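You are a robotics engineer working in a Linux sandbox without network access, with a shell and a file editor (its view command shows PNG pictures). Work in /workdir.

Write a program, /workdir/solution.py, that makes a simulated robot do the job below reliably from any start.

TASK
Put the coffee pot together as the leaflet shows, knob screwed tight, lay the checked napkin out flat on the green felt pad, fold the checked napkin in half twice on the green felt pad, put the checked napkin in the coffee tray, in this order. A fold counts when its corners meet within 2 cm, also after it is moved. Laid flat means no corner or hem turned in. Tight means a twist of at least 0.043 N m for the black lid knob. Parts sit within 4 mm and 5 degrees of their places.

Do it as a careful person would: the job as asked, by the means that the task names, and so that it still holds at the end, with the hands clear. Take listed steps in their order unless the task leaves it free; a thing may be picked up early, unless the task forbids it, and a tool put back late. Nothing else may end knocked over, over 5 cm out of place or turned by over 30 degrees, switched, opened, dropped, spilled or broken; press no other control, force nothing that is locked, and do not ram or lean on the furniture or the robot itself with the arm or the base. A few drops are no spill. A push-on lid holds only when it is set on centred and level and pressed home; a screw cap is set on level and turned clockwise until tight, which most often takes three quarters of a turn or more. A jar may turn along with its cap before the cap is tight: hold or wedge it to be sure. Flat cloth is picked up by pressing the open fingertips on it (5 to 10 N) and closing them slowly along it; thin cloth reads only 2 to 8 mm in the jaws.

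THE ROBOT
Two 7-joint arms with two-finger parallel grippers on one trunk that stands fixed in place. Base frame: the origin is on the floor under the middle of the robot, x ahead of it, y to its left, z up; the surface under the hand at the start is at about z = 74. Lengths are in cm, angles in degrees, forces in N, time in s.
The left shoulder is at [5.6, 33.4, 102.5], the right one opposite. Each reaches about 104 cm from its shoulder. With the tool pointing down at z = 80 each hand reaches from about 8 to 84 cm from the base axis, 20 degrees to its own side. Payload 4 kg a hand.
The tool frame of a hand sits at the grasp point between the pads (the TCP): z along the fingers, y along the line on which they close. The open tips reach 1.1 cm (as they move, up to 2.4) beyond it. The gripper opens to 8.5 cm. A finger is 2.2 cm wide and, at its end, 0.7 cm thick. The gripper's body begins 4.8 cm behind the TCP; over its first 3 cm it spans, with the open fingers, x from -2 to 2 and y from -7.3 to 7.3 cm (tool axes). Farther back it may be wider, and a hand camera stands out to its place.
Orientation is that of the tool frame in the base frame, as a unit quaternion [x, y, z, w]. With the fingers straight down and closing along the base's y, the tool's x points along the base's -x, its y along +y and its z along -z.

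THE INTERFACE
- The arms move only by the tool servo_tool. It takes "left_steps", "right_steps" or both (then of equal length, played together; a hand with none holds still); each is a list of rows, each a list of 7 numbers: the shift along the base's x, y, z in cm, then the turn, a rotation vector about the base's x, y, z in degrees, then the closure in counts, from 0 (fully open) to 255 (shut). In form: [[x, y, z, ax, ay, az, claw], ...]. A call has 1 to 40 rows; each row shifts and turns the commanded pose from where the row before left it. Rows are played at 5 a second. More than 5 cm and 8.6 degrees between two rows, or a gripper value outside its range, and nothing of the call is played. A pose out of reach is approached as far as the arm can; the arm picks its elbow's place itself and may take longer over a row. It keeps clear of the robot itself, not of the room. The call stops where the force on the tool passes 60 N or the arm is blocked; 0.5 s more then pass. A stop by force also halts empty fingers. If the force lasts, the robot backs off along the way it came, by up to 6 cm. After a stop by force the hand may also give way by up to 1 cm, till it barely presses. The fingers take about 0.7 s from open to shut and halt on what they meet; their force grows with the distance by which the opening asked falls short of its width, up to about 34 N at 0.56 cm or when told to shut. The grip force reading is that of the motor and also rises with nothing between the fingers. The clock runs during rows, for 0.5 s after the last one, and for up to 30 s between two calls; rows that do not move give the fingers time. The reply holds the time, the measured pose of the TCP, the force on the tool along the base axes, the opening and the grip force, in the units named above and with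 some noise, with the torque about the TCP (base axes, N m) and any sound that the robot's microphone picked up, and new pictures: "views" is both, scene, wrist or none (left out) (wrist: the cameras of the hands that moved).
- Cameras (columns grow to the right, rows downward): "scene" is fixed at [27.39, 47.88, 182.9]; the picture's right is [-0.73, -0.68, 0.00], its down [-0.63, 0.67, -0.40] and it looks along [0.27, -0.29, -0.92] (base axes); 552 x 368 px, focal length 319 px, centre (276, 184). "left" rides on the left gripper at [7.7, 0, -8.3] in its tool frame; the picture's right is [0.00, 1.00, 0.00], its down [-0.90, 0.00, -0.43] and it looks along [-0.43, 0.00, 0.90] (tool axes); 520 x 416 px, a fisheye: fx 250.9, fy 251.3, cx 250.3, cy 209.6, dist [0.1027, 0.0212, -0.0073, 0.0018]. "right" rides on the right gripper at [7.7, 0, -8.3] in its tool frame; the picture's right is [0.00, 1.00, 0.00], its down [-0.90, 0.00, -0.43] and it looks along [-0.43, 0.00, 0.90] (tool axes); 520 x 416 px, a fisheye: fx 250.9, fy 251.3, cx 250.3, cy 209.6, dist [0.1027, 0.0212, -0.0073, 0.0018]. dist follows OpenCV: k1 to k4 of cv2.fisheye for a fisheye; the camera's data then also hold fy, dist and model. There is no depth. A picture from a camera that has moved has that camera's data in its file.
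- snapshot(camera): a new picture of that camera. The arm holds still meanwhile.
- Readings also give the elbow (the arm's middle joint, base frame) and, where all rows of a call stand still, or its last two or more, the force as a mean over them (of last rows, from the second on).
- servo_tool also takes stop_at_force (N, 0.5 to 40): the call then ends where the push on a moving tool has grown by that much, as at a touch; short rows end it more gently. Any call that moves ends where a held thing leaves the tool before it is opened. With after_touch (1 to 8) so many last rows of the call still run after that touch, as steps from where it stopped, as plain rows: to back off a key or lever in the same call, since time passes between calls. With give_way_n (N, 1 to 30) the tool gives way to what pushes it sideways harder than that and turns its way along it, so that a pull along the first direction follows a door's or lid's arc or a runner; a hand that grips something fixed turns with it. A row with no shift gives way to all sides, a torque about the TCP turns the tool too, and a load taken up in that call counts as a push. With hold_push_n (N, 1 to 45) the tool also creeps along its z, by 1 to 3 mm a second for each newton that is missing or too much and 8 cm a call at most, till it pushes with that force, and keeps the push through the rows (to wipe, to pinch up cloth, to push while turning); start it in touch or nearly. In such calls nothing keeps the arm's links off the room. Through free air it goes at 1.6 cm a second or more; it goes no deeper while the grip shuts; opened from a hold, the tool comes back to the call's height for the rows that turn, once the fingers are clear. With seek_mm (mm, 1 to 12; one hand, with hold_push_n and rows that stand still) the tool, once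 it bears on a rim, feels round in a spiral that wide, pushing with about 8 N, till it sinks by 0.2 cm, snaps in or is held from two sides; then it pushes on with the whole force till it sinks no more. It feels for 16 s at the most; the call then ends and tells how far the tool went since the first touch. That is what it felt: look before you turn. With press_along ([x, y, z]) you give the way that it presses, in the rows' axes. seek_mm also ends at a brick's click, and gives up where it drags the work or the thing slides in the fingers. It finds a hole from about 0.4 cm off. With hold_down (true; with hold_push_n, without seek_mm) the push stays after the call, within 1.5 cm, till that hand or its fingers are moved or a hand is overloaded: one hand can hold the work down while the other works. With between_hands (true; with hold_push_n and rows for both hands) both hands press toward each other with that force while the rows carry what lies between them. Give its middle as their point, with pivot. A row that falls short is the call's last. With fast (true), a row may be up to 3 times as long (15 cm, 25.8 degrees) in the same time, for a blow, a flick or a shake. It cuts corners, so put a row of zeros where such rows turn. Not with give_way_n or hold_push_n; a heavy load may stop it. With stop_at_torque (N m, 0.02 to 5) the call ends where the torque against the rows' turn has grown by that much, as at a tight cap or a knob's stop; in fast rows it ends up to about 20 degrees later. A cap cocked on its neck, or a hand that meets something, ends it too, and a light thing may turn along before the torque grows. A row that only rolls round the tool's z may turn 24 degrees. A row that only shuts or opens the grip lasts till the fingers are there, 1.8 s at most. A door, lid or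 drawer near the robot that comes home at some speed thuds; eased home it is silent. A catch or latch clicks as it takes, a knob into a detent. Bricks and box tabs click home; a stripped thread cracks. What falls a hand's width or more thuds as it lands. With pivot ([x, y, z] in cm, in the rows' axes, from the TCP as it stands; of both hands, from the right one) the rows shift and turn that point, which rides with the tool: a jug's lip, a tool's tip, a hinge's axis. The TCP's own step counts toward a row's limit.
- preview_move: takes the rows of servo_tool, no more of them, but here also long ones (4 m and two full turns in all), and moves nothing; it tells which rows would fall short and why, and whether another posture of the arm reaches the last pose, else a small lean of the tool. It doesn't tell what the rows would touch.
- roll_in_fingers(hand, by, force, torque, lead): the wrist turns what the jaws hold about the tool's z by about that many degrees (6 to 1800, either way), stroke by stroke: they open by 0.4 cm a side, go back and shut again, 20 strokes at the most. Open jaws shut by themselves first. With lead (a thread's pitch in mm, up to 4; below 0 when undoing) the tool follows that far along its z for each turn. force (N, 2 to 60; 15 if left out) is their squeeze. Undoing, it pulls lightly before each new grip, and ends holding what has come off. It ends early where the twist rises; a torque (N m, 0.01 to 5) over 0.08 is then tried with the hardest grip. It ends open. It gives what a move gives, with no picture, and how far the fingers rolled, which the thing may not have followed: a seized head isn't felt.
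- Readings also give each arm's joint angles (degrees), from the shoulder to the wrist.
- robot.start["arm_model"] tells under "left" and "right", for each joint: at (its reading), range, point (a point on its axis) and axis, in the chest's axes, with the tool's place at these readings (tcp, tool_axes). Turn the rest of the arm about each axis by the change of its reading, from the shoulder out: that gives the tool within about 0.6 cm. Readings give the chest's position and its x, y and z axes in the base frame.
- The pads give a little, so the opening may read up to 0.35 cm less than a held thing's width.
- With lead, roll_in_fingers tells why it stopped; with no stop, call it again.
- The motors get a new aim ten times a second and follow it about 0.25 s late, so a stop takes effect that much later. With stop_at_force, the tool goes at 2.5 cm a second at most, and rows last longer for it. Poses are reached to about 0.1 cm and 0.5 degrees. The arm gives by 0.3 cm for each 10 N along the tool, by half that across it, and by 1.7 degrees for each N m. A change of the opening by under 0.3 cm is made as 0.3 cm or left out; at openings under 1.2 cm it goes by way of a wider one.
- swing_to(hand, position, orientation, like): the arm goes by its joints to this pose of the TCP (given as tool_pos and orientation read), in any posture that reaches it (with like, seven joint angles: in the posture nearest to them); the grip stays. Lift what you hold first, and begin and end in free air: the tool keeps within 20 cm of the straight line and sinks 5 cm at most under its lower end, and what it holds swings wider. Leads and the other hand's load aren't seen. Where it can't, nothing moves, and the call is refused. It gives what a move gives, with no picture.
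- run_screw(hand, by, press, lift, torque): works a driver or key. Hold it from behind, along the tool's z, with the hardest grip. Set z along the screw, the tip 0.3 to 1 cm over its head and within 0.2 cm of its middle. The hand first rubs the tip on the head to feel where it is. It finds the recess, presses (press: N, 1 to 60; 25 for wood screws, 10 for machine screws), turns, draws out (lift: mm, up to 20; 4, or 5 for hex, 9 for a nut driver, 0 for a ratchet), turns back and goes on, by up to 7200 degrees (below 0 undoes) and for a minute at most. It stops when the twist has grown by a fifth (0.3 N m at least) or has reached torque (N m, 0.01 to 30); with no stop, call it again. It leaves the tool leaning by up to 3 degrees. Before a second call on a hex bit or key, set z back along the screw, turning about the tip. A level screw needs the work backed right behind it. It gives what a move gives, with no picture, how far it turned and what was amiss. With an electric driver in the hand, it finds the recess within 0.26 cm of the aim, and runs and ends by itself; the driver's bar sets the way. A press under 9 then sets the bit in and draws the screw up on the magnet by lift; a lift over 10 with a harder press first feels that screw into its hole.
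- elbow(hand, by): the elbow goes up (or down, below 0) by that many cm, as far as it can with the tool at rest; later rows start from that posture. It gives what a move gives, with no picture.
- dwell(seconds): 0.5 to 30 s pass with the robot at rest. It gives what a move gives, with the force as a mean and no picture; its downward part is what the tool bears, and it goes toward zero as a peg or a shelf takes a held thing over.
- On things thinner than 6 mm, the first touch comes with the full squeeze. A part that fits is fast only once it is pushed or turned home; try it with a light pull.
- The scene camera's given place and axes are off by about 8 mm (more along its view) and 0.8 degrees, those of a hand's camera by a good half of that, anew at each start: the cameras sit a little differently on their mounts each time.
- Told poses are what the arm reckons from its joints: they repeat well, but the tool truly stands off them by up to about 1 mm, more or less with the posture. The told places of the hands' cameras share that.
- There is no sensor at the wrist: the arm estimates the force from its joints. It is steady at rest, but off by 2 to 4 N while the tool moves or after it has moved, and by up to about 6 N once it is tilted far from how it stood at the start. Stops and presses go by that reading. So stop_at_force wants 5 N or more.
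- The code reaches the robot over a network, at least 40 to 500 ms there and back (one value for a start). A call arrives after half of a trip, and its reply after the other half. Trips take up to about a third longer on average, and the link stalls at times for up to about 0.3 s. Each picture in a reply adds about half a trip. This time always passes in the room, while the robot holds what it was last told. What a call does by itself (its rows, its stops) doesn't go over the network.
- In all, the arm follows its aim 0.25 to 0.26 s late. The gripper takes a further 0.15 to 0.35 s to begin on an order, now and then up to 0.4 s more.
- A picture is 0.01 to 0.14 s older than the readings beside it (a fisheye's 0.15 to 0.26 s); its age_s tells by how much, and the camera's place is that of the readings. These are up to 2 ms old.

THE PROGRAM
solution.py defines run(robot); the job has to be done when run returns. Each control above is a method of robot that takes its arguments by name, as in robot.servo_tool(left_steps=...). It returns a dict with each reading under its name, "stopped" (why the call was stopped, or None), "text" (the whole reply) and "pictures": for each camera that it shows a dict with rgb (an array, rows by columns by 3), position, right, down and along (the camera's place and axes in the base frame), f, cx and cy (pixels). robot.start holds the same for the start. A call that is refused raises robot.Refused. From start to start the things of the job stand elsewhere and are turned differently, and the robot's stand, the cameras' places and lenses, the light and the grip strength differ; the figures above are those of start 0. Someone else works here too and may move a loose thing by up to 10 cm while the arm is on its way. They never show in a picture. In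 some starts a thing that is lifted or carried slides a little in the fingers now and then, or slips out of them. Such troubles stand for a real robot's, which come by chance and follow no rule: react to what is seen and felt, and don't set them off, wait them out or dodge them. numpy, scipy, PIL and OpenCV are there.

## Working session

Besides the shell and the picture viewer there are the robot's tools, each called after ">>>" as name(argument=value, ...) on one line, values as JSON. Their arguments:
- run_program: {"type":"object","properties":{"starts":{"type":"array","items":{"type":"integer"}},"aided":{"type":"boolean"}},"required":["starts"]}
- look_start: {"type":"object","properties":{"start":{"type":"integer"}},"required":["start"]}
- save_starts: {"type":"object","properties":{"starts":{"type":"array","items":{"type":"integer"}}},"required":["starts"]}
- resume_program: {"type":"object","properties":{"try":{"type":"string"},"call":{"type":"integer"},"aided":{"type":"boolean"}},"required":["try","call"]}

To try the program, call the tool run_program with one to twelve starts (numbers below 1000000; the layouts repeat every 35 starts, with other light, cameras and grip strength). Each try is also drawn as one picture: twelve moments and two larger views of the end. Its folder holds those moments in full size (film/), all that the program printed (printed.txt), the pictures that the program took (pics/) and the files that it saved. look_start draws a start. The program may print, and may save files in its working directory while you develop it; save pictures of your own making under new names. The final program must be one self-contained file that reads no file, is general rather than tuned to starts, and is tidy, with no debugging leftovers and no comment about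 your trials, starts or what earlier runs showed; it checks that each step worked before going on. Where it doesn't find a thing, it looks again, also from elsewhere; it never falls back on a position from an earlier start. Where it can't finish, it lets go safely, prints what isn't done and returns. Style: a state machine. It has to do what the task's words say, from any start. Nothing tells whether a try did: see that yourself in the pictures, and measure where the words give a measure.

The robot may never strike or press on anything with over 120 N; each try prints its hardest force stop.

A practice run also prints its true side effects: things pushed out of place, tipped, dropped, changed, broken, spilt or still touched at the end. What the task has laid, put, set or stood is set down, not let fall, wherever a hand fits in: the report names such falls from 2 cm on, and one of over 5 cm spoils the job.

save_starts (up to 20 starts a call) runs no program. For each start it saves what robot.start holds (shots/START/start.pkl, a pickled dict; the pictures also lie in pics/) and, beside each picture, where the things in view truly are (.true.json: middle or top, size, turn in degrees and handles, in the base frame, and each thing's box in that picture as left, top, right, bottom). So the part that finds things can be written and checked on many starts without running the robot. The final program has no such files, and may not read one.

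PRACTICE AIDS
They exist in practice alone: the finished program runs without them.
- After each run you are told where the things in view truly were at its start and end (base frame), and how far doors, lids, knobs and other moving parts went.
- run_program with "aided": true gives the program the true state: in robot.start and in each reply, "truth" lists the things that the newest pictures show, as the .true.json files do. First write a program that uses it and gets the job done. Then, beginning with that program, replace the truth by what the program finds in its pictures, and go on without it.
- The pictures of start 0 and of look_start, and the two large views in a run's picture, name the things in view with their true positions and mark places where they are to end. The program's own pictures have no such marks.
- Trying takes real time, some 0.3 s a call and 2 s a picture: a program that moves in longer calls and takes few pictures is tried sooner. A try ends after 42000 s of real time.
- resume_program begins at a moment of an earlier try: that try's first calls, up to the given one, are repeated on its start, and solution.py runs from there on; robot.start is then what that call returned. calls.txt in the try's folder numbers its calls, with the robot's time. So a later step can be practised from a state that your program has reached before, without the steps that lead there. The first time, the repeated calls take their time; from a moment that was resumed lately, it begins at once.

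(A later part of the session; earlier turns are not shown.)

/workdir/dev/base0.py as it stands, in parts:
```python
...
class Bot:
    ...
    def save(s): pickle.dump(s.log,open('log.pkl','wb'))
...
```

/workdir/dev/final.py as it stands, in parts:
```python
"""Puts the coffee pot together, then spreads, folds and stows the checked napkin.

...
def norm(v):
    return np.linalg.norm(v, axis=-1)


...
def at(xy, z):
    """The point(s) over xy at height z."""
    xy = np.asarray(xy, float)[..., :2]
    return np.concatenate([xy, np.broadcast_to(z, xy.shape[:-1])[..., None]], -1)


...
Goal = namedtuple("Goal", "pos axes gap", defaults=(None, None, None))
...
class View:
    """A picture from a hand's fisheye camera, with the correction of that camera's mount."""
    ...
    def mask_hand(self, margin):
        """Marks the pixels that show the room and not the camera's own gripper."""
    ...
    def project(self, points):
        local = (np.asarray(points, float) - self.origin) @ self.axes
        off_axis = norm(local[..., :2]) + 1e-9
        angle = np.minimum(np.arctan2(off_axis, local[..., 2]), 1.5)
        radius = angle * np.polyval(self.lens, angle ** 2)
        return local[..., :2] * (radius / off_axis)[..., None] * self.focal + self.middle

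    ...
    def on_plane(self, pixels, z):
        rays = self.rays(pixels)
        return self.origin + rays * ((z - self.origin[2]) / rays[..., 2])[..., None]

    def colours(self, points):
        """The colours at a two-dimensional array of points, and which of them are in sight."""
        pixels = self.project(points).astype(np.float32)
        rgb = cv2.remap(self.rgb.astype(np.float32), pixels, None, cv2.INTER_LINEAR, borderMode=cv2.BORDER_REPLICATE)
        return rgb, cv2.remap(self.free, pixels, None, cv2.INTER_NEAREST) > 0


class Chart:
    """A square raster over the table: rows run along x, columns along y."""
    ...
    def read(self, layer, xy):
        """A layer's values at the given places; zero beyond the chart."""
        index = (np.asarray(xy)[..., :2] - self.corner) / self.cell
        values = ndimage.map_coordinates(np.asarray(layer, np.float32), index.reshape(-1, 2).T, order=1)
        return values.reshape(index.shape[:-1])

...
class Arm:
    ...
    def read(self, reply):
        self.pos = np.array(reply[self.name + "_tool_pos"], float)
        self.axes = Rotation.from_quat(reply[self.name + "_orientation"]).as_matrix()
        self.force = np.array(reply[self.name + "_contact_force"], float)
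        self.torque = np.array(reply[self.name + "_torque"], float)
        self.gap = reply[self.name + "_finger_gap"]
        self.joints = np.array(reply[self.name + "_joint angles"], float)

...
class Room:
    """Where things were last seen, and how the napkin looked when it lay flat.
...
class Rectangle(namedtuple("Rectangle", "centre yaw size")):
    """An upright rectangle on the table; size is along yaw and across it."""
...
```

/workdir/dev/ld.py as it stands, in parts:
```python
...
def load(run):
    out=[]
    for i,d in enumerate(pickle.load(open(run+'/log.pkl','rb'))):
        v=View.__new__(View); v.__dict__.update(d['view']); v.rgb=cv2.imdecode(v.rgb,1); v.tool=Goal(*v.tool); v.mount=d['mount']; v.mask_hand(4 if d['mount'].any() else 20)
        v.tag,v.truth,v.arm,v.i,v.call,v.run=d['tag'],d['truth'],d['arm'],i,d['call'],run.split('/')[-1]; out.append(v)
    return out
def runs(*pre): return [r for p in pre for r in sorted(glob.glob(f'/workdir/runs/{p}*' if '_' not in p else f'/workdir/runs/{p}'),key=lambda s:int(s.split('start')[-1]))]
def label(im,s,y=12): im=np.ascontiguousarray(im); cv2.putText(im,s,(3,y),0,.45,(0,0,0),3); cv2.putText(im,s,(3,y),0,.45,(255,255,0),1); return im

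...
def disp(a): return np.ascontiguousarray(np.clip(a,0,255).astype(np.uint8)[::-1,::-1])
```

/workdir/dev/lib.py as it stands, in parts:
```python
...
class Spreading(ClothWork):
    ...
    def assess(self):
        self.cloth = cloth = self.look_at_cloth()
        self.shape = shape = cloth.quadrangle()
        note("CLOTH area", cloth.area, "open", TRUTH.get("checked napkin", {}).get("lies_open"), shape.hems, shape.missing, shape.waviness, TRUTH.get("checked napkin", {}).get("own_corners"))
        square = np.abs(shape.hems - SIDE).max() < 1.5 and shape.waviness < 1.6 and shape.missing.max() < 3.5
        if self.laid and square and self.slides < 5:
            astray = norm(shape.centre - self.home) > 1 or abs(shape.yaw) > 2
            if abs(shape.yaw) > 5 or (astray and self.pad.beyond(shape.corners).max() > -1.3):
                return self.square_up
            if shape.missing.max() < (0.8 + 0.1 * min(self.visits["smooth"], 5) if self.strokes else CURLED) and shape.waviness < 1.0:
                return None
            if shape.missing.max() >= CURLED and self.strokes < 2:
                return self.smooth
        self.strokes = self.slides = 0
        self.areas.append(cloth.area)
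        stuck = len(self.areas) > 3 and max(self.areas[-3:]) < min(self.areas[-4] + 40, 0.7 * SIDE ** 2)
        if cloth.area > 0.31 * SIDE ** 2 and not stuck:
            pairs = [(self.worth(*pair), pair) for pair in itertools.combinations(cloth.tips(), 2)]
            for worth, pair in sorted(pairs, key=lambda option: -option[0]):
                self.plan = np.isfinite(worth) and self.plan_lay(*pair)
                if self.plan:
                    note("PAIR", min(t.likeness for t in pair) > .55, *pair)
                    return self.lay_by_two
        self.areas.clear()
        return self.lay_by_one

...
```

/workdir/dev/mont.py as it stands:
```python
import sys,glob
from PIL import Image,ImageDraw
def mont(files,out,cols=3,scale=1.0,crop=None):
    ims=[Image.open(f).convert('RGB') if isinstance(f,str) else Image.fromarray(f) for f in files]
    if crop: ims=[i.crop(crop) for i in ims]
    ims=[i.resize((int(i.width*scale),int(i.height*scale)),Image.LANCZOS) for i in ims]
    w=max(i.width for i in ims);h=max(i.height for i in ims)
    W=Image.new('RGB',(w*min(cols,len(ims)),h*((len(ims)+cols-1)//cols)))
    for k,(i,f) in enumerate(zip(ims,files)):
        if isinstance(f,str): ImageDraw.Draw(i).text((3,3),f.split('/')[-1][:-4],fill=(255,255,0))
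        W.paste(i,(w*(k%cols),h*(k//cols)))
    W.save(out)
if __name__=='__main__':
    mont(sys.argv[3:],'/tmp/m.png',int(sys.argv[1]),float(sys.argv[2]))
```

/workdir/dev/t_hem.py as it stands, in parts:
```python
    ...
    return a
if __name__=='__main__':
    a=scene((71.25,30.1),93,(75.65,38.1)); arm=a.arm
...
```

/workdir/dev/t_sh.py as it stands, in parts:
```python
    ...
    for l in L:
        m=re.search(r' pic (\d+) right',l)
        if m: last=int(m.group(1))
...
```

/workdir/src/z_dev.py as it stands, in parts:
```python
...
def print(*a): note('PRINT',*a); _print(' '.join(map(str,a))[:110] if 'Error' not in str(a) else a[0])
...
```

View /tmp/o1.png

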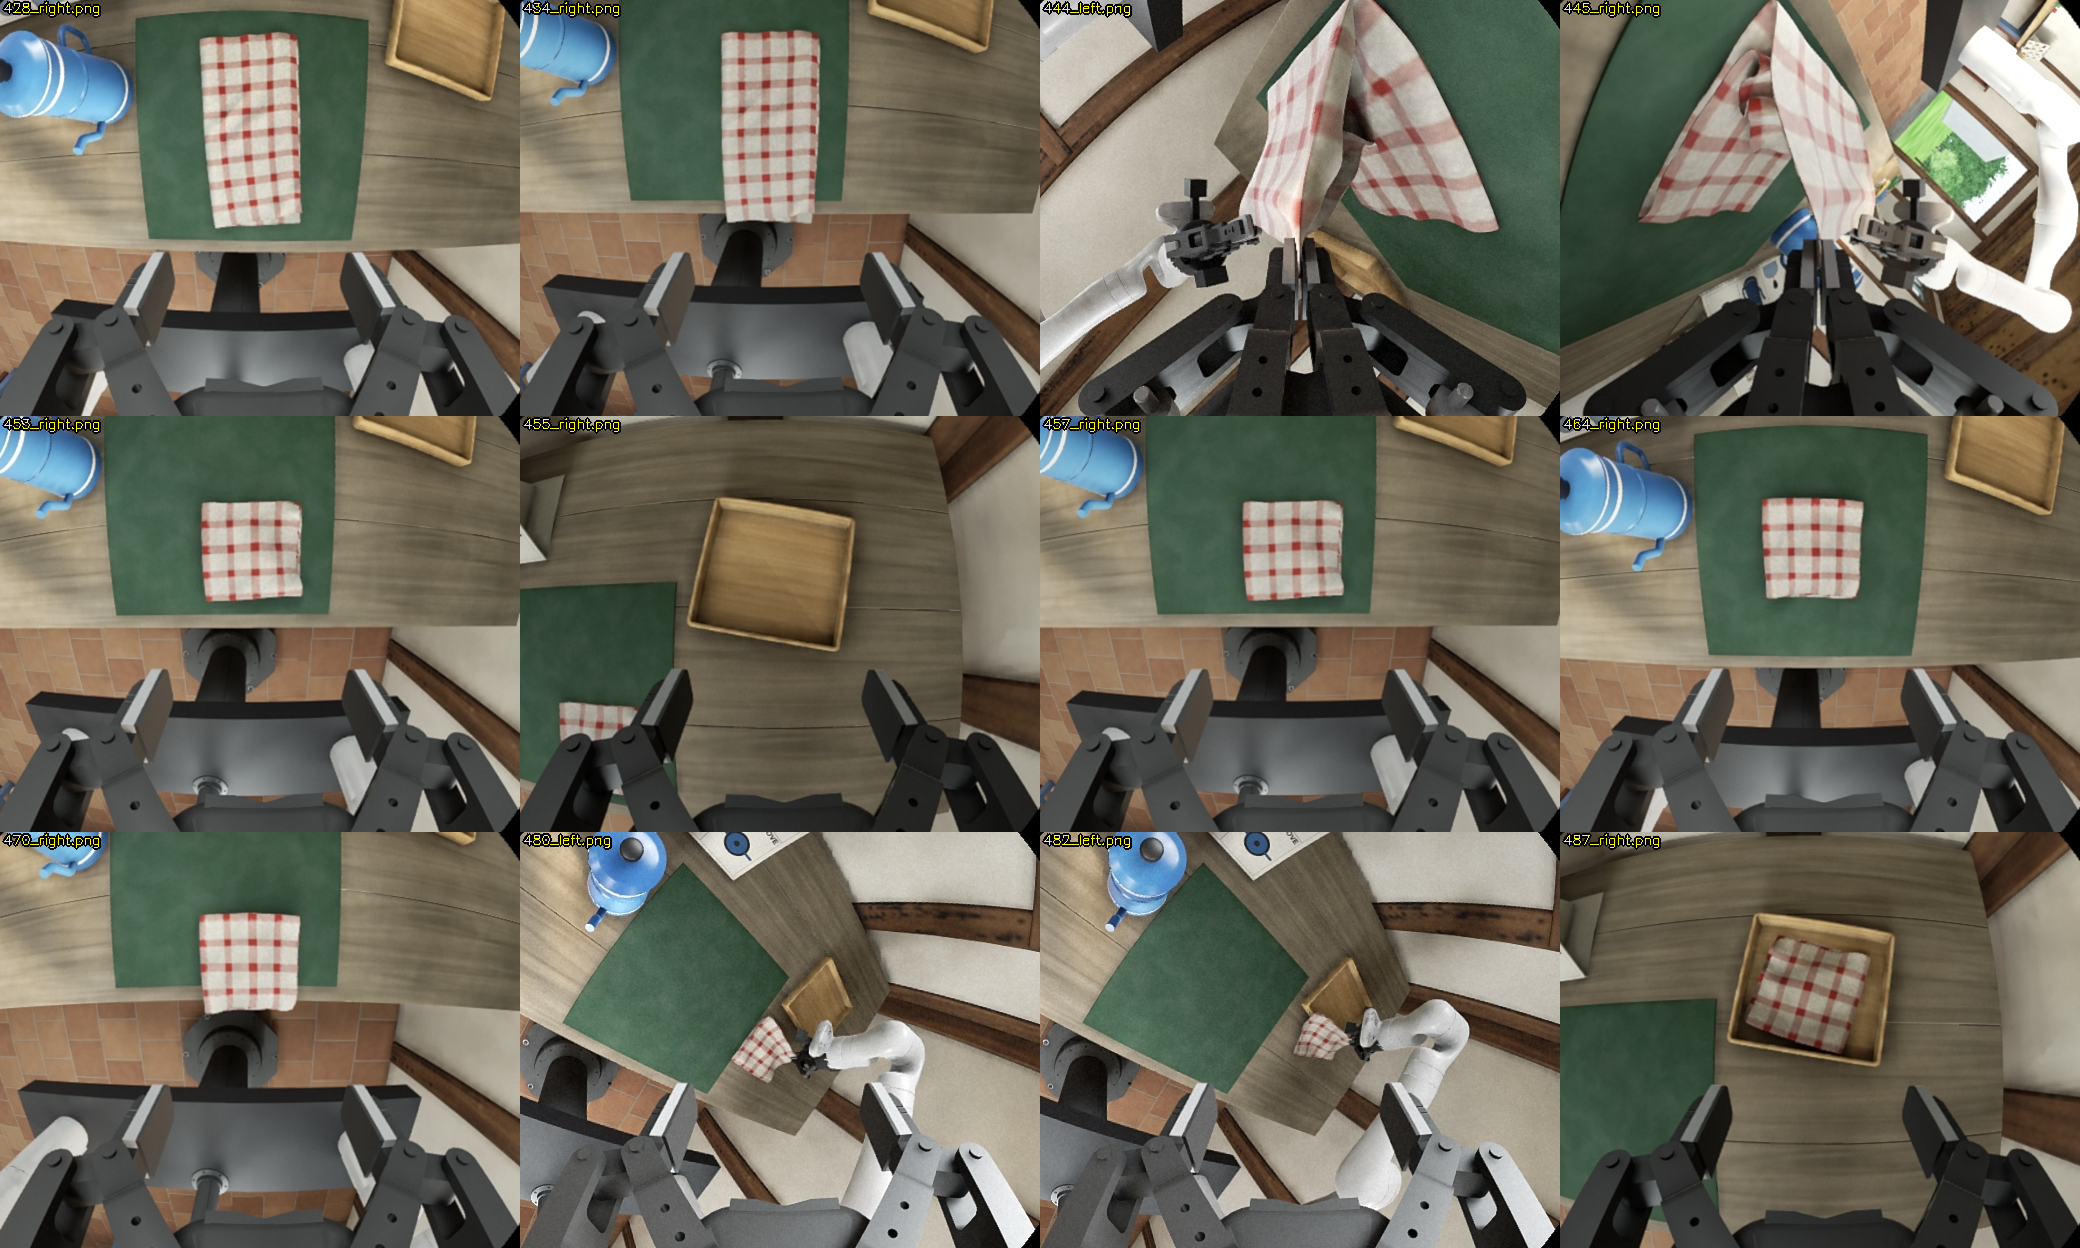

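```bash
cd /workdir && grep -n "STATE grip_end" -A14 runs/127_start350/log.txt | cut -c1-250 | head -70; cat dev/t_ly.py | head -40; ls runs | awk -F_ '{print $1}' | uniq -c | tail -45 | awk '{printf "%s:%s ",$2,$1}'
```

```text
496:[766|1101] STATE grip_end 1
497-[769|1103]    #323 swing_to  |l [38.03, 35.92, 98.88] F[0.1, 1.2, 0.1] T0.24 g8.51 q[-44, 28, 0, 109, -40, 86, 58] E47  
498-[776|1106]    #324 swing_to  |r [38.04, -10.21, 98.92] F[-2.0, -3.1, 2.1] T-0.21 g8.51 q[-6, 18, -1, 128, -68, 62, 50] E-35  
499-[778|1107]    #325 servo_tool  |l [35.99, 29.69, 80.95] F[-0.4, -0.2, 0.1] T0.43 g7.52 q[-41, 49, -5, 124, -50, 56, 81] E54 |r [35.97, -4.13, 80.89] F[-1.2, -3.4, 1.7] T-0.11 g7.44 q[3, 50, -5, 137, -106, 53, 100] E-32  
500-[781|1109]    #326 servo_tool  |l [34.93, 24.35, 73.81] F[0.0, -0.7, -0.5] T0.36 g7.52 q[-43, 64, -12, 132, -72, 39, 102] E59 |r [34.83, 1.39, 73.88] F[-2.0, -4.2, 2.7] T-0.16 g7.44 q[16, 65, -6, 138, -132, 63, 114] E-23  
501-[781|1109] TRIAL in [7.52, 7.44] [[66.6 -2.8 74.5] [66.3 27.5 74.5] [35.4 28.6 74.1] [35.4 -2.4 73.7]]
502-[785|1115]    #327 servo_tool  |l [34.66, 27.88, 76.33] F[0.5, 0.2, -0.9] T0.3 g2.2 q[-41, 57, -6, 125, -54, 50, 88] E56 |r [34.7, -2.23, 76.22] F[-1.5, -2.9, 2.5] T-0.21 g2.16 q[7, 59, -4, 135, -112, 56, 108] E-29  
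503-[785|1115] TRIAL up [2.2, 2.16] [[66.6 -2.8 74.5] [66.3 27.5 74.5] [35.7 28.3 75.4] [35.2 -2.3 75. ]]
504-[787|1119]    #328 servo_tool  |r [34.67, -2.73, 75.53] F[-2.4, -3.5, 6.4] T-0.14 g0.15 q[7, 60, -4, 135, -112, 56, 109] E-29  
505-[789|1122]    #329 servo_tool  |l [34.62, 28.23, 75.75] F[0.7, -3.0, 6.7] T0.28 g0.15 q[-42, 59, -6, 124, -53, 50, 89] E57  
506-[789|1122] TRIAL shut [0.15, 0.15] [[66.6 -2.8 74.5] [66.3 27.5 74.5] [35.7 28.2 75.7] [35.2 -2.4 75.2]]
507-[789|1122] STATE carry 1
508-[797|1145]    #330 servo_tool  |l [47.86, 28.5, 86.61] F[1.0, -5.3, -2.6] T0.26 g0.15 q[-13, 52, 24, 101, -62, 91, -67] E41 |r [47.43, -3.02, 86.84] F[-1.9, -0.1, 1.3] T-0.42 g0.15 q[-1, 47, -7, 113, -80, 56, -75] E-34  
509-[797|1146]    #331 pic 63 left carry<run<run<step
510-[797|1148]    #332 pic 64 right carry<run<run<step
--
553:[860|1244] STATE grip_end 1
554-[863|1246]    #355 swing_to  |l [38.0, 23.48, 98.94] F[-0.7, -0.9, -2.0] T0.23 g2.75 q[-28, 21, -1, 122, -50, 75, 55] E41  
555-[869|1250]    #356 swing_to  |r [37.97, -6.44, 98.9] F[-1.5, -4.5, 3.3] T-0.21 g8.32 q[1, 18, -2, 128, -73, 58, 49] E-33  
556-[871|1251]    #357 servo_tool  |l [35.95, 17.33, 80.85] F[0.2, -0.3, -1.5] T0.3 g7.48 q[-25, 50, -7, 134, -76, 49, 93] E47 |r [36.04, -0.3, 80.86] F[-0.7, -4.2, 2.8] T-0.04 g7.52 q[12, 49, -4, 136, -112, 54, 97] E-27  
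557-[874|1253]    #358 servo_tool  |l [34.95, 11.91, 73.24] F[-2.0, 2.3, -0.7] T0.44 g7.52 q[-17, 68, -10, 139, -110, 50, 124] E45 |r [34.98, 5.06, 73.21] F[-0.3, -4.9, 2.5] T-0.19 g7.57 q[24, 64, -5, 134, -137, 64, 110] E-18  
558-[874|1253] TRIAL in [7.52, 7.57] [[34.8  1.2 73.2] [64.7  0.  74.5] [66.1 -0.2 74.8] [35.   1.1 75. ]]
559-[879|1263]    #359 servo_tool  |l [34.69, 15.39, 76.35] F[1.0, -0.3, -1.5] T-0.04 g2.16 q[-23, 59, -9, 135, -85, 45, 106] E48 |r [34.66, 1.73, 76.4] F[-1.9, -3.8, 2.6] T-0.4 g2.24 q[16, 58, -4, 134, -119, 57, 105] E-24  
560-[879|1263] TRIAL up [2.16, 2.24] [[34.6  1.5 75.4] [64.7  0.  74.5] [66.1 -0.2 74.8] [35.2  1.5 76.2]]
561-[881|1269]    #360 servo_tool  |r [34.65, 1.23, 75.79] F[-1.4, -0.3, 13.0] T-0.28 g0.2 q[14, 60, -3, 134, -117, 58, 107] E-24  
562-[883|1275]    #361 servo_tool  |l [34.68, 15.81, 75.74] F[0.5, -5.2, 5.2] T0.26 g0.2 q[-24, 60, -9, 134, -83, 46, 106] E48  
563-[883|1275] TRIAL shut [0.2, 0.2] [[34.5  1.6 75.5] [64.6  0.  74.5] [66.  -0.2 74.7] [35.   1.1 75.9]]
564-[883|1275] STATE carry 1
565-[891|1304]    #362 servo_tool  |l [47.87, 15.64, 86.6] F[-1.4, -9.7, -0.9] T0.59 g0.2 q[-7, 48, 10, 110, -70, 75, -71] E37 |r [47.78, 0.97, 86.54] F[-1.9, 5.5, 2.7] T-0.38 g0.2 q[2, 49, -10, 111, -83, 54, -76] E-32  
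566-[891|1305]    #363 pic 69 left carry<run<run<step
567-[891|1307]    #364 pic 70 right carry<run<run<step
--
784:[1314|2118] STATE grip_end 1
785-[1317|2120]    #498 swing_to  |l [37.96, 35.46, 98.93] F[-0.7, 1.9, -1.9] T0.4 g8.51 q[-43, 28, 0, 109, -40, 86, 58] E47  
786-[1323|2124]    #499 swing_to  |r [38.0, -10.26, 98.9] F[-1.1, -3.3, 2.6] T-0.19 g8.51 q[-6, 18, -1, 128, -68, 62, 50] E-35  
787-[1325|2125]    #500 servo_tool  |l [36.0, 29.2, 80.88] F[-0.4, 0.0, -1.9] T0.4 g7.68 q[-41, 50, -4, 124, -51, 56, 81] E54 |r [36.0, -4.04, 80.88] F[-2.8, -3.9, 1.8] T-0.33 g7.52 q[4, 50, -4, 137, -106, 53, 98] E-31  
788-[1328|2127]    #501 servo_tool  |l [34.93, 23.81, 73.86] F[-0.4, 0.2, -1.8] T0.39 g7.68 q[-43, 64, -12, 132, -74, 39, 104] E59 |r [34.96, 1.38, 73.85] F[-2.0, -4.3, 2.9] T-0.18 g7.52 q[16, 64, -6, 137, -133, 63, 115] E-23  
789-[1328|2127] TRIAL in [7.68, 7.52] [[66.4 -3.3 74.5] [66.2 27.8 75.1] [35.1 28.2 74. ] [35.3 -2.2 74.1]]
790-[1332|2134]    #502 servo_tool  |l [34.67, 27.43, 76.28] F[-0.7, -0.7, -2.4] T0.27 g2.2 q[-40, 57, -6, 125, -55, 50, 89] E56 |r [34.72, -2.29, 76.3] F[-1.3, -2.7, 2.2] T-0.2 g2.24 q[7, 59, -5, 136, -112, 55, 108] E-29  
791-[1332|2134] TRIAL up [2.2, 2.24] [[66.4 -3.3 74.5] [66.2 27.8 75.1] [35.5 27.9 75.7] [35.6 -2.2 75.2]]
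792-[1334|2137]    #503 servo_tool  |r [34.61, -2.86, 75.37] F[-1.2, -4.0, 3.2] T-0.31 g0.15 q[6, 61, -4, 135, -112, 56, 110] E-29  
793-[1336|2141]    #504 servo_tool  |l [34.64, 27.89, 75.69] F[0.1, -3.3, 5.7] T0.33 g0.15 q[-41, 59, -6, 124, -54, 50, 89] E57  
794-[1336|2141] TRIAL shut [0.15, 0.15] [[66.4 -3.3 74.5] [66.2 27.8 75.1] [35.4 27.7 75.5] [35.3 -2.2 74.9]]
795-[1336|2141] STATE carry 1
796-[1344|2162]    #505 servo_tool  |l [47.41, 28.04, 86.63] F[-0.8, -1.1, -1.8] T0.38 g0.15 q[-13, 52, 24, 103, -62, 90, -66] E41 |r [47.53, -3.2, 86.85] F[-1.5, -1.4, 1.5] T-0.28 g0.11 q[-1, 47, -7, 113, -80, 56, -74] E-34  
797-[1344|2163]    #506 pic 85 left carry<run<run<step
798-[1344|2164]    #507 pic 86 right carry<run<run<step
--
841:[1408|2268] STATE grip_end 1
842-[1411|2270]    #530 swing_to  |l [38.01, 23.44, 98.87] F[0.1, 1.2, -1.1] T0.28 g2.75 q[-29, 21, -2, 122, -51, 74, 55] E41  
843-[1417|2274]    #531 swing_to  |r [37.99, -6.38, 98.9] F[-2.4, -3.1, 0.9] T-0.41 g8.32 q[1, 17, -2, 128, -73, 58, 49] E-33  
844-[1419|2276]    #532 servo_tool  |l [35.92, 17.24, 80.87] F[-0.4, -0.3, -3.5] T0.39 g7.52 q[-24, 50, -7, 134, -76, 49, 93] E46 |r [36.08, -0.25, 80.91] F[-1.0, -3.4, 2.9] T-0.32 g7.52 q[12, 49, -4, 135, -112, 54, 97] E-27  
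845-[1422|2278]    #533 servo_tool  |l [34.96, 11.92, 73.27] F[-0.6, 2.9, -0.7] T0.29 g7.59 q[-17, 68, -10, 139, -110, 50, 125] E45 |r [34.78, 5.14, 73.17] F[-1.2, -6.4, 2.3] T-0.25 g7.57 q[24, 65, -6, 135, -138, 64, 111] E-18  
846-[1422|2278] TRIAL in [7.59, 7.57] [[34.3  1.1 73.2] [65.1  0.2 74.9] [65.6  0.7 75.4] [35.1  0.9 74.3]]
847-[1427|2289]    #534 servo_tool  |l [34.7, 15.29, 76.21] F[0.6, -0.9, -1.2] T0.23 g2.2 q[-22, 59, -8, 134, -85, 46, 105] E47 |r [34.79, 1.61, 76.28] F[-1.9, -3.0, 1.9] T-0.28 g2.24 q[15, 58, -4, 134, -118, 56, 105] E-24  
848-[1427|2289] TRIAL up [2.2, 2.24] [[34.2  1.4 75.5] [65.1  0.2 74.9] [65.6  0.7 75.4] [35.2  1.1 75.7]]
849-[1428|2294]    #535 servo_tool  |r [34.67, 1.22, 75.73] F[-0.5, -2.8, 8.9] T-0.19 g0.2 q[14, 60, -4, 133, -117, 58, 106] E-25  
850-[1430|2301]    #536 servo_tool  |l [34.64, 15.81, 75.71] F[-1.0, -3.9, 5.9] T0.35 g0.2 q[-23, 60, -8, 134, -83, 46, 106] E48  
851-[1430|2301] TRIAL shut [0.2, 0.2] [[34.1  1.6 75.4] [65.1  0.2 74.9] [65.6  0.7 75.5] [35.   1.2 75.7]]
852-[1430|2301] STATE carry 1
853-[1438|2334]    #537 servo_tool  |l [47.81, 15.74, 86.59] F[-2.2, -6.8, -1.0] T0.54 g0.2 q[-6, 48, 10, 110, -70, 75, -71] E37 |r [47.46, 1.01, 86.62] F[-2.2, 3.5, 1.9] T-0.47 g0.2 q[1, 49, -11, 111, -83, 53, -76] E-33  
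854-[1438|2335]    #538 pic 91 left carry<run<run<step
855-[1438|2337]    #539 pic 92 right carry<run<run<step
--
902:[1505|2478] STATE grip_end 1
903-[1512|2482]    #564 swing_to  |r [38.03, -4.17, 98.92] F[-1.4, -3.0, 2.5] T-0.22 g8.32 q[6, 18, -1, 128, -76, 56, 48] E-32  
904-[1513|2484]    #565 servo_tool  |r [36.05, 2.0, 80.91] F[-1.3, -3.9, 2.2] T-0.25 g7.57 q[16, 50, -4, 134, -115, 54, 95] E-25  
905-[1516|2487]    #566 servo_tool  |r [34.82, 7.45, 72.76] F[-1.6, -4.0, 1.9] T-0.17 g7.57 q[28, 65, -5, 132, -141, 64, 107] E-16  
906-[1516|2487] TRIAL in [2.79, 7.57] [[34.4  2.7 74.3] [35.1  3.9 73.2] [34.9  3.2 73.9] [34.1  3.7 74. ]]
907-[1521|2499]    #567 servo_tool  |r [34.81, 4.32, 76.17] F[-1.6, -3.3, 3.0] T-0.29 g2.24 q[21, 58, -3, 132, -121, 57, 102] E-21  
import sys,re,glob,numpy as np
np.set_printoptions(precision=1,suppress=True,linewidth=200,floatmode='fixed',sign=' ')
def C(l):
    m=re.findall(r'\[\[.*?\]\]',l)[-1]; return np.array([float(x) for x in re.findall(r'-?\d+\.?\d*',m)]).reshape(-1,3)
M=[]
for d in sorted(sum([glob.glob('../runs/%s_start*'%r) for r in sys.argv[2:]],[]),key=lambda s:(s.split('_')[0],int(s.split('start')[1]))):
    L=[l for l in open(d+'/log.txt') if re.search(r'\] (FOLD|TRAY)',l)]
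    if not L or 'TRAY' not in L[-1]: continue
    c0=C([l for l in L if 'FOLD0' in l][-1]); c1=C([l for l in L if 'FOLD1' in l][-1]); F2=[l for l in L if 'FOLD2' in l]
    top1=c0[:,0]<c0[:,0].mean(); near=c1[:,0]<c1[:,0].mean(); o=np.argsort(np.where(near,3-top1,top1))
    yaw=float(re.findall(r'yaw=(-?[\d.]+)',L[-1])[0]); row=[]
    for l,a in((F2[0],0),(F2[-1],-90),(L[-1],yaw+float(sys.argv[1]))):
        c=C(l)[o]; c=c-c.mean(0); a=np.radians(a); row.append(np.array([c@[np.cos(a),np.sin(a),0],c@[np.sin(a),-np.cos(a),0],c[:,2]]))
    print(d[8:].ljust(12),'out of H1',row[1][0],row[2][0],' of H2',row[1][1],row[2][1],'z',row[2][2]); M.append(row)
print(np.median(M,0).transpose(1,0,2).reshape(3,-1))
090:1 091:1 092:1 093:1 094:1 095:1 096:12 097:12 098:3 099:12 100:6 101:6 102:12 103:12 104:6 105:12 106:12 107:12 108:12 109:12 110:1 111:1 112:1 113:1 114:1 115:1 116:1 117:12 118:3 119:1 120:4 121:12 122:8 123:3 124:8 125:12 126:1 127:12 128:1 129:1 130:1 131:1 132:1 133:1 134:12 
```

```bash
cd /workdir && grep -n "class EdgeWork" -A200 src/o_fold.py | grep -n "note\|both(\|shot(\|report(\|watch(" ; cat dev/x_cloth.py dev/x_full.py; cat dev/fin.py
```

```text
38:59-        report("FOLD%d" % folds, self.shape)
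109:130-            note("astray", self.ends - ready.corners[NEAR], self.ends, NAP())
121:142-        both(rig, "in", self.hands)
123:144-        both(rig, "up", self.hands)
126:147-        both(rig, "shut", self.hands)
172:193-        note("TRIAL top", np.array(far), NAP())
175:196-        both(rig, "down", self.hands)
177:198-        both(rig, "out", self.hands)

PICS=0
def fake_pot(rig):
    t=TRUTH['blue enamel pot']; c=np.array(t['centre'][:2])
    rig.room.posts['pot']=[(c,5.5,86.),(c,4.6,94),(c,1.5,97)]+[(c+o*heading(t['yaw']),1.5,86.) for o in(-8.7,-6.5,6.5,8.7)]
def assemble(self):
    fake_pot(self.rig); keep(self.rig); return self.spread
Job.assemble=assemble; Job.patience=3; Spreading.patience=24

PICS=0
_sp=Job.spread
def spread(self): keep(self.rig); return _sp(self)
Job.spread=spread
"""builds the final program from src (dev calls stripped) -> dev/final.py"""
import glob,re,sys,ast
out=[]
for f in sorted(glob.glob('/workdir/src/[a-y]_*.py')):
    for l in open(f).read().splitlines():
        if re.match(r'\s*(note|report|both|watch|shot)\(',l) or re.match(r'\s*if not turned: note\(',l) or re.match(r'\s*c = NAP\(\)',l): continue
        out.append(l)
t='\n'.join(out)+'\n'
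ast.parse(t)
assert not re.search(r'\b(note|report|both|watch|shot|NAP|err)\(|TRUTH',t)
open('/workdir/dev/final.py','w').write(t); print(len(out),'lines; longest',max(map(len,out)))
```

```bash
cd /workdir/dev && cat > t_gp.py <<'E'
import sys,re,glob,numpy as np
def C(l):
    m=re.findall(r'\[\[.*?\]\]',l)[-1]; return np.array([float(x) for x in re.findall(r'-?\d+\.?\d*',m)]).reshape(-1,3)
for d in sorted(sum([glob.glob('../runs/%s_start*'%r) for r in sys.argv[1:]],[]),key=lambda s:(s.split('_')[0],int(s.split('start')[1]))):
    try: L=open(d+'/log.txt').read().split('\n')
    except: continue
    out=[]; fold=None
    for i,l in enumerate(L):
        m=re.search(r'\] FOLD(\d)',l)
        if m: fold=int(m.group(1))
        if 'TRIAL shut' in l:
            g=eval(re.search(r'shut (\[.*?\])',l).group(1))
            if 'STATE carry' not in L[i+1]: out.append('F%d miss%s'%(fold,g)); continue
            nxt=next(x for x in L[i+1:] if 'servo_tool' in x and '|r' in x)
            g2=re.findall(r' g([\d.]+) ',nxt)
            res=next((x for x in L[i+1:] if re.search(r'\] (FOLD|TRAY)',x)),None)
            s=''
            if res:
                c=C(res); dd=np.sort(np.linalg.norm(c[:,None]-c,axis=-1)[np.triu_indices(4,1)]); s='%.1f'%(dd[1] if fold==0 else dd[-1])
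            f=lambda x:'%02d'%round(100*float(x))
            out.append('F%d %s>%s=%s'%(fold,','.join(map(f,g if fold<2 else g[1:])),','.join(map(f,g2)),s))
    if out: print(d[8:].replace('_start',':').ljust(8),' | '.join(out))
E
python3 t_gp.py 105 106 107 118 120 122 123 124 127
```

```text
105:175  F0 12,12>12,12=2.1 | F1 21,21>21,16=3.5 | F2 28>23=25.3 | F0 12,12>12,12=0.9 | F1 21,21>21,21=1.6 | F2 32>28=1.9
105:176  F0 16,16>16,16=0.5 | F1 19,19>19,19=1.0 | F2 32>27=1.5
105:178  F0 15,15>15,15=0.9 | F1 25,20>20,20=1.1 | F2 35>33=1.0
105:180  F0 16,16>16,16=1.4 | F1 19,19>19,19=1.3 | F2 35>32=0.8
105:182  F0 17,17>17,17=0.9 | F1 20,20>20,20=1.4 | F0 17,17>17,17=1.0 | F1 41,20>20,20=1.7
105:183  F0 15,11>15,11=1.3 | F1 23,19>15,19=1.4 | F0 15,11>15,11=1.1 | F1 19,23>15,19=1.4
105:184  F0 15,15>15,15=0.7 | F1 24,20>20,20=0.8 | F2 40>33=1.5
105:187  F0 17,17>17,17=1.2 | F1 27,24>20,20=0.8 | F2 41>31=1.0
105:188  F0 15,15>15,15=1.7 | F1 25,21>21,21=2.3 | F2 32>29=2.6
105:189  F0 12,16>16,16=1.8 | F1 20,20>20,20=1.9 | F0 16,12>16,12=0.9 | F1 20,20>20,20=1.3 | F2 36>28=1.8
105:190  F0 15,15>15,15=1.2 | F1 20,20>20,20=1.3 | F2 35>29=1.3
105:191  F0 16,16>16,16=2.0 | F1 20,20>20,20=1.8 | F0 16,12>16,12=1.1 | F1 20,20>20,20=1.1 | F2 32>28=1.4
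106:192  F0 11,17>11,17=1.6 | F1 20,17>20,20=1.3 | F2 31>28=1.1
106:193  F0 17,17>17,17=0.8 | F1 20,20>20,20=1.4 | F0 17,17>17,17=1.3 | F1 27,24>20,20=1.3 | F2 44>31=1.6 | F0 17,17>17,17=2.0 | F1 112,20>20,20=1.7 | F2 37>27=2.4
106:194  F0 15,15>11,15=1.0 | F1 20,20>20,20=1.4 | F2 35>29=2.0 | F0 15,15>15,15=1.3 | F1 20,24>20,20=2.3 | F0 15,11>15,15=1.2 | F1 20,29>20,20=1.2 | F2 35>29=1.4
106:210  F0 17,13>17,13=0.9 | F1 21,21>21,21=0.4 | F2 32>27=0.8
106:211  F0 16,16>16,16=1.0 | F1 20,20>20,20=0.9 | F2 36>28=0.9
106:212  F0 16,16>16,16=2.0 | F1 23,23>20,20=1.9 | F2 36>29=1.0
106:213  F0 16,12>16,16=0.9 | F1 20,20>20,20=1.2 | F2 28>28=1.4
106:214  F0 15,15>15,15=1.0 | F1 20,20>20,20=1.0 | F2 32>27=0.9 | F0 15,15>15,15=0.9 | F1 20,27>20,20=1.2 | F0 15,15>15,15=0.6 | F1 20,20>20,20=1.3 | F2 36>27=1.2
106:215  F0 15,15>15,15=0.8 | F1 24,24>21,21=0.9 | F2 33>33=1.0
106:216  F0 15,15>15,15=1.1 | F1 20,20>20,20=1.4 | F2 36>28=1.8
106:217  F0 15,15>15,15=1.0 | F1 25,21>21,21=1.2 | F2 32>29=1.1
106:218  F0 15,15>15,15=1.4 | F1 19,19>19,19=2.8 | F0 15,15>15,15=1.0 | F1 19,19>19,19=1.2 | F2 37>28=1.3
107:245  F0 14,17>14,17=0.9 | F1 20,20>20,20=1.2 | F2 27>27=0.8
107:247  F0 15,15>15,15=1.2 | F1 20,20>20,20=1.7 | F2 41>28=2.4 | F0 15,15>15,15=1.7 | F1 20,24>20,20=2.2 | F0 15,15>15,15=1.0 | F1 20,28>20,20=1.5 | F2 36>32=1.1
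107:249  F0 15,15>15,15=1.3 | F1 19,19>19,19=2.1 | F0 15,15>15,15=1.9 | F0 15,11>15,11=1.2 | F1 19,19>19,19=1.4 | F2 27>27=0.8
107:250  F0 15,15>15,15=2.0 | F1 23,19>19,15=1.4 | F0 15,15>15,15=1.1 | F1 19,19>19,19=1.5 | F2 34>30=1.1
107:251  F0 17,17>17,17=1.2 | F0 17,17>17,17=1.1 | F1 20,23>20,20=1.3 | F2 33>33=1.2
107:253  F0 17,17>17,13=0.8 | F1 20,20>20,20=1.3 | F2 36>26=1.4
107:256  F0 16,12>16,12=1.1 | F1 20,16>20,20=1.1 | F2 36>28=1.9
107:258  F0 14,14>14,14=3.1 | F1 20,17>20,17=3.9 | F0 17,14>17,14=0.6 | F1 20,20>20,20=1.9 | F0 17,14>17,14=1.8 | F1 20,24>20,17=1.9
107:260  F0 16,16>16,16=1.1 | F1 19,19>19,16=1.3 | F0 13,16>13,16=1.0 | F1 19,19>19,19=1.2 | F2 29>29=1.0
107:262  F0 17,20>17,17=1.6 | F1 17,20>20,17=15.0 | F0 17,17>17,17=1.0 | F1 24,31>20,20=0.7 | F2 44>31=1.0
107:263  F0 16,16>13,16=0.5 | F1 19,19>19,19=0.4 | F2 32>29=0.9
107:264  F0 16,16>16,16=1.0 | F1 19,24>19,19=1.3 | F2 40>29=1.6
127:350  F0 15,15>15,15=1.7 | F1 20,20>20,20=2.0 | F0 15,15>15,11=1.1 | F1 20,20>20,20=1.5 | F2 33>29=1.4
127:352  F0 14,14>14,14=1.1 | F1 22,22>22,22=0.8 | F2 36>32=1.4
127:353  F0 16,12>16,12=1.0 | F1 28,28>20,24=2.1 | F0 16,16>16,16=1.3 | F1 20,20>20,20=1.6 | F2 28>28=1.4
127:354  F0 16,16>16,16=1.8 | F1 20,29>20,20=1.9 | F0 16,16>16,16=1.3 | F1 20,20>20,20=1.3 | F2 36>33=0.8
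127:355  F0 14,11>14,11=2.1 | F1 22,22>22,22=2.3 | F0 11,14>11,14=2.2 | F1 22,22>22,22=2.3 | F0 14,14>14,14=2.5 | F0 11,11>11,11=1.4 | F1 22,22>22,22=1.4 | F2 29>29=1.6
127:356  F0 16,11>16,11=0.8 | F1 19,19>19,19=1.5 | F2 32>27=1.4
127:357  F0 17,17>17,17=0.5 | F1 21,21>21,21=0.7 | F2 40>32=1.1
127:358  F0 15,15>12,15=0.6 | F1 21,21>21,21=1.3 | F0 15,15>15,15=0.5 | F1 21,21>21,21=1.5 | F0 15,15>15,15=1.1 | F1 21,21>21,21=1.2 | F2 36>27=1.4
127:360  F0 17,17>17,17=1.9 | F1 20,20>20,20=2.7 | F2 32>23=23.2
127:361  F0 16,16>16,16=0.9 | F0 16,16>16,16=1.7 | F1 20,20>20,20=2.3 | F2 32>24=25.3 | F0 12,12>16,12=1.1 | F1 24,24>20,20=1.4 | F2 28>28=1.4
```

```bash
cd /workdir/dev && cat > t_f0.py <<'E'
"""collects (flat view, first-fold check view, truth) from dev runs"""
from ld import *
import re,os
def room_of(run):
    l=[x for x in open(run+'/log.txt') if 'KEEP' in x][0]; k=eval(l[l.index('{'):])
    r=Room(); r.pad=Rectangle(np.array(k['pad'][0]),k['pad'][1],np.array(k['pad'][2])); r.tray=Rectangle(np.array(k['tray'][0]),k['tray'][1],np.array(k['tray'][2])); return r
if __name__=='__main__':
    out=[]
    for run in runs(*sys.argv[1:]):
        if not os.path.exists(run+'/log.pkl') or 'KEEP' not in open(run+'/log.txt').read(): continue
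        D=pickle.load(open(run+'/log.pkl','rb')); last=None; cur=None; state=None
        for l in open(run+'/log.txt'):
            m=re.search(r'pic (\d+) right',l)
            if m: last=int(m.group(1))
            m=re.search(r'STATE (\w+)',l)
            if m: state=m.group(1)
            if '] FOLD0' in l: cur=dict(run=run,flat=D[last])
            if '] FOLD1' in l and cur is not None:
                if state=='check': cur['one']=D[last]; out.append(cur)
                else: cur['turned']=D[last]
            if '] FOLD2' in l and cur is not None:
                if state=='check': cur['two']=D[last]
                else: cur['turned2']=D[last]
            if '] TRAY' in l and cur is not None: cur['tray']=D[last]
    pickle.dump(out,open('/tmp/f0.pkl','wb')); print(len(out))
def mk(d):
    v=View.__new__(View); v.__dict__.update(d['view']); v.rgb=cv2.imdecode(v.rgb,1); v.tool=Goal(*v.tool); v.mask_hand(4); v.c=np.array(d['truth']['checked napkin']['own_corners']); v.call=d['call']; return v
E
python3 t_f0.py 102 103 104 105 106 107 127
cat > t_f0b.py <<'E'
from t_f0 import *
from PIL import Image
R=pickle.load(open('/tmp/f0.pkl','rb')); rows=[]
for i,r in enumerate(R):
    f,o=mk(r['flat']),mk(r['one']); top=f.c[:,0]<f.c[:,0].mean(); left=f.c[:,1]>f.c[:,1].mean()
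    for s in (0,1):
        a,b=o.c[top&(left==s)][0],o.c[~top&(left==s)][0]
        rows.append((norm(a-b),i,s,a,b))
rows.sort(key=lambda x:-x[0]); ims=[]
E=np.array([(x[3]-x[4])*[1,1 if x[2] else -1,1] for x in rows if x[0]<4 and R[x[1]]['run'][14:17]>='105']); S=np.array([x[2] for x in rows if x[0]<4 and R[x[1]]['run'][14:17]>='105'])
for s in(0,1): print('side',s,'mean (ahead,out,up)',E[S==s].mean(0),'sd',E[S==s].std(0),len(E[S==s]))
for d,i,s,a,b in [x for x in rows if R[x[1]]['run'][14:17]>='105'][:24]:
    o=mk(R[i]['one']); ch=Chart(b[:2]+[-3,-3 if s else 3],7,.05); im=np.ascontiguousarray(np.uint8(o.colours(at(ch.xy,74.6))[0]))
    for p,col in((a,(0,0,255)),(b,(255,255,0))):
        q=(o.on_plane(o.project(p),74.6)[:2]-ch.corner)/ch.cell; cv2.circle(im,(int(q[1]),int(q[0])),2,col,-1)
    ims.append(label(disp(im),'%s %.1f %s'%(R[i]['run'][14:].replace('_start',':'),d,np.round(a-b,1))))
Image.fromarray(np.vstack([np.hstack(ims[i:i+6]) for i in range(0,24,6)])).save('/tmp/o1.png')
E
python3 t_f0b.py
```

```text
110
side 0 mean (ahead,out,up) [0.18 0.32 0.46] sd [0.59 0.61 0.48] 78
side 1 mean (ahead,out,up) [0.19 0.33 0.47] sd [0.6  0.6  0.48] 78
```

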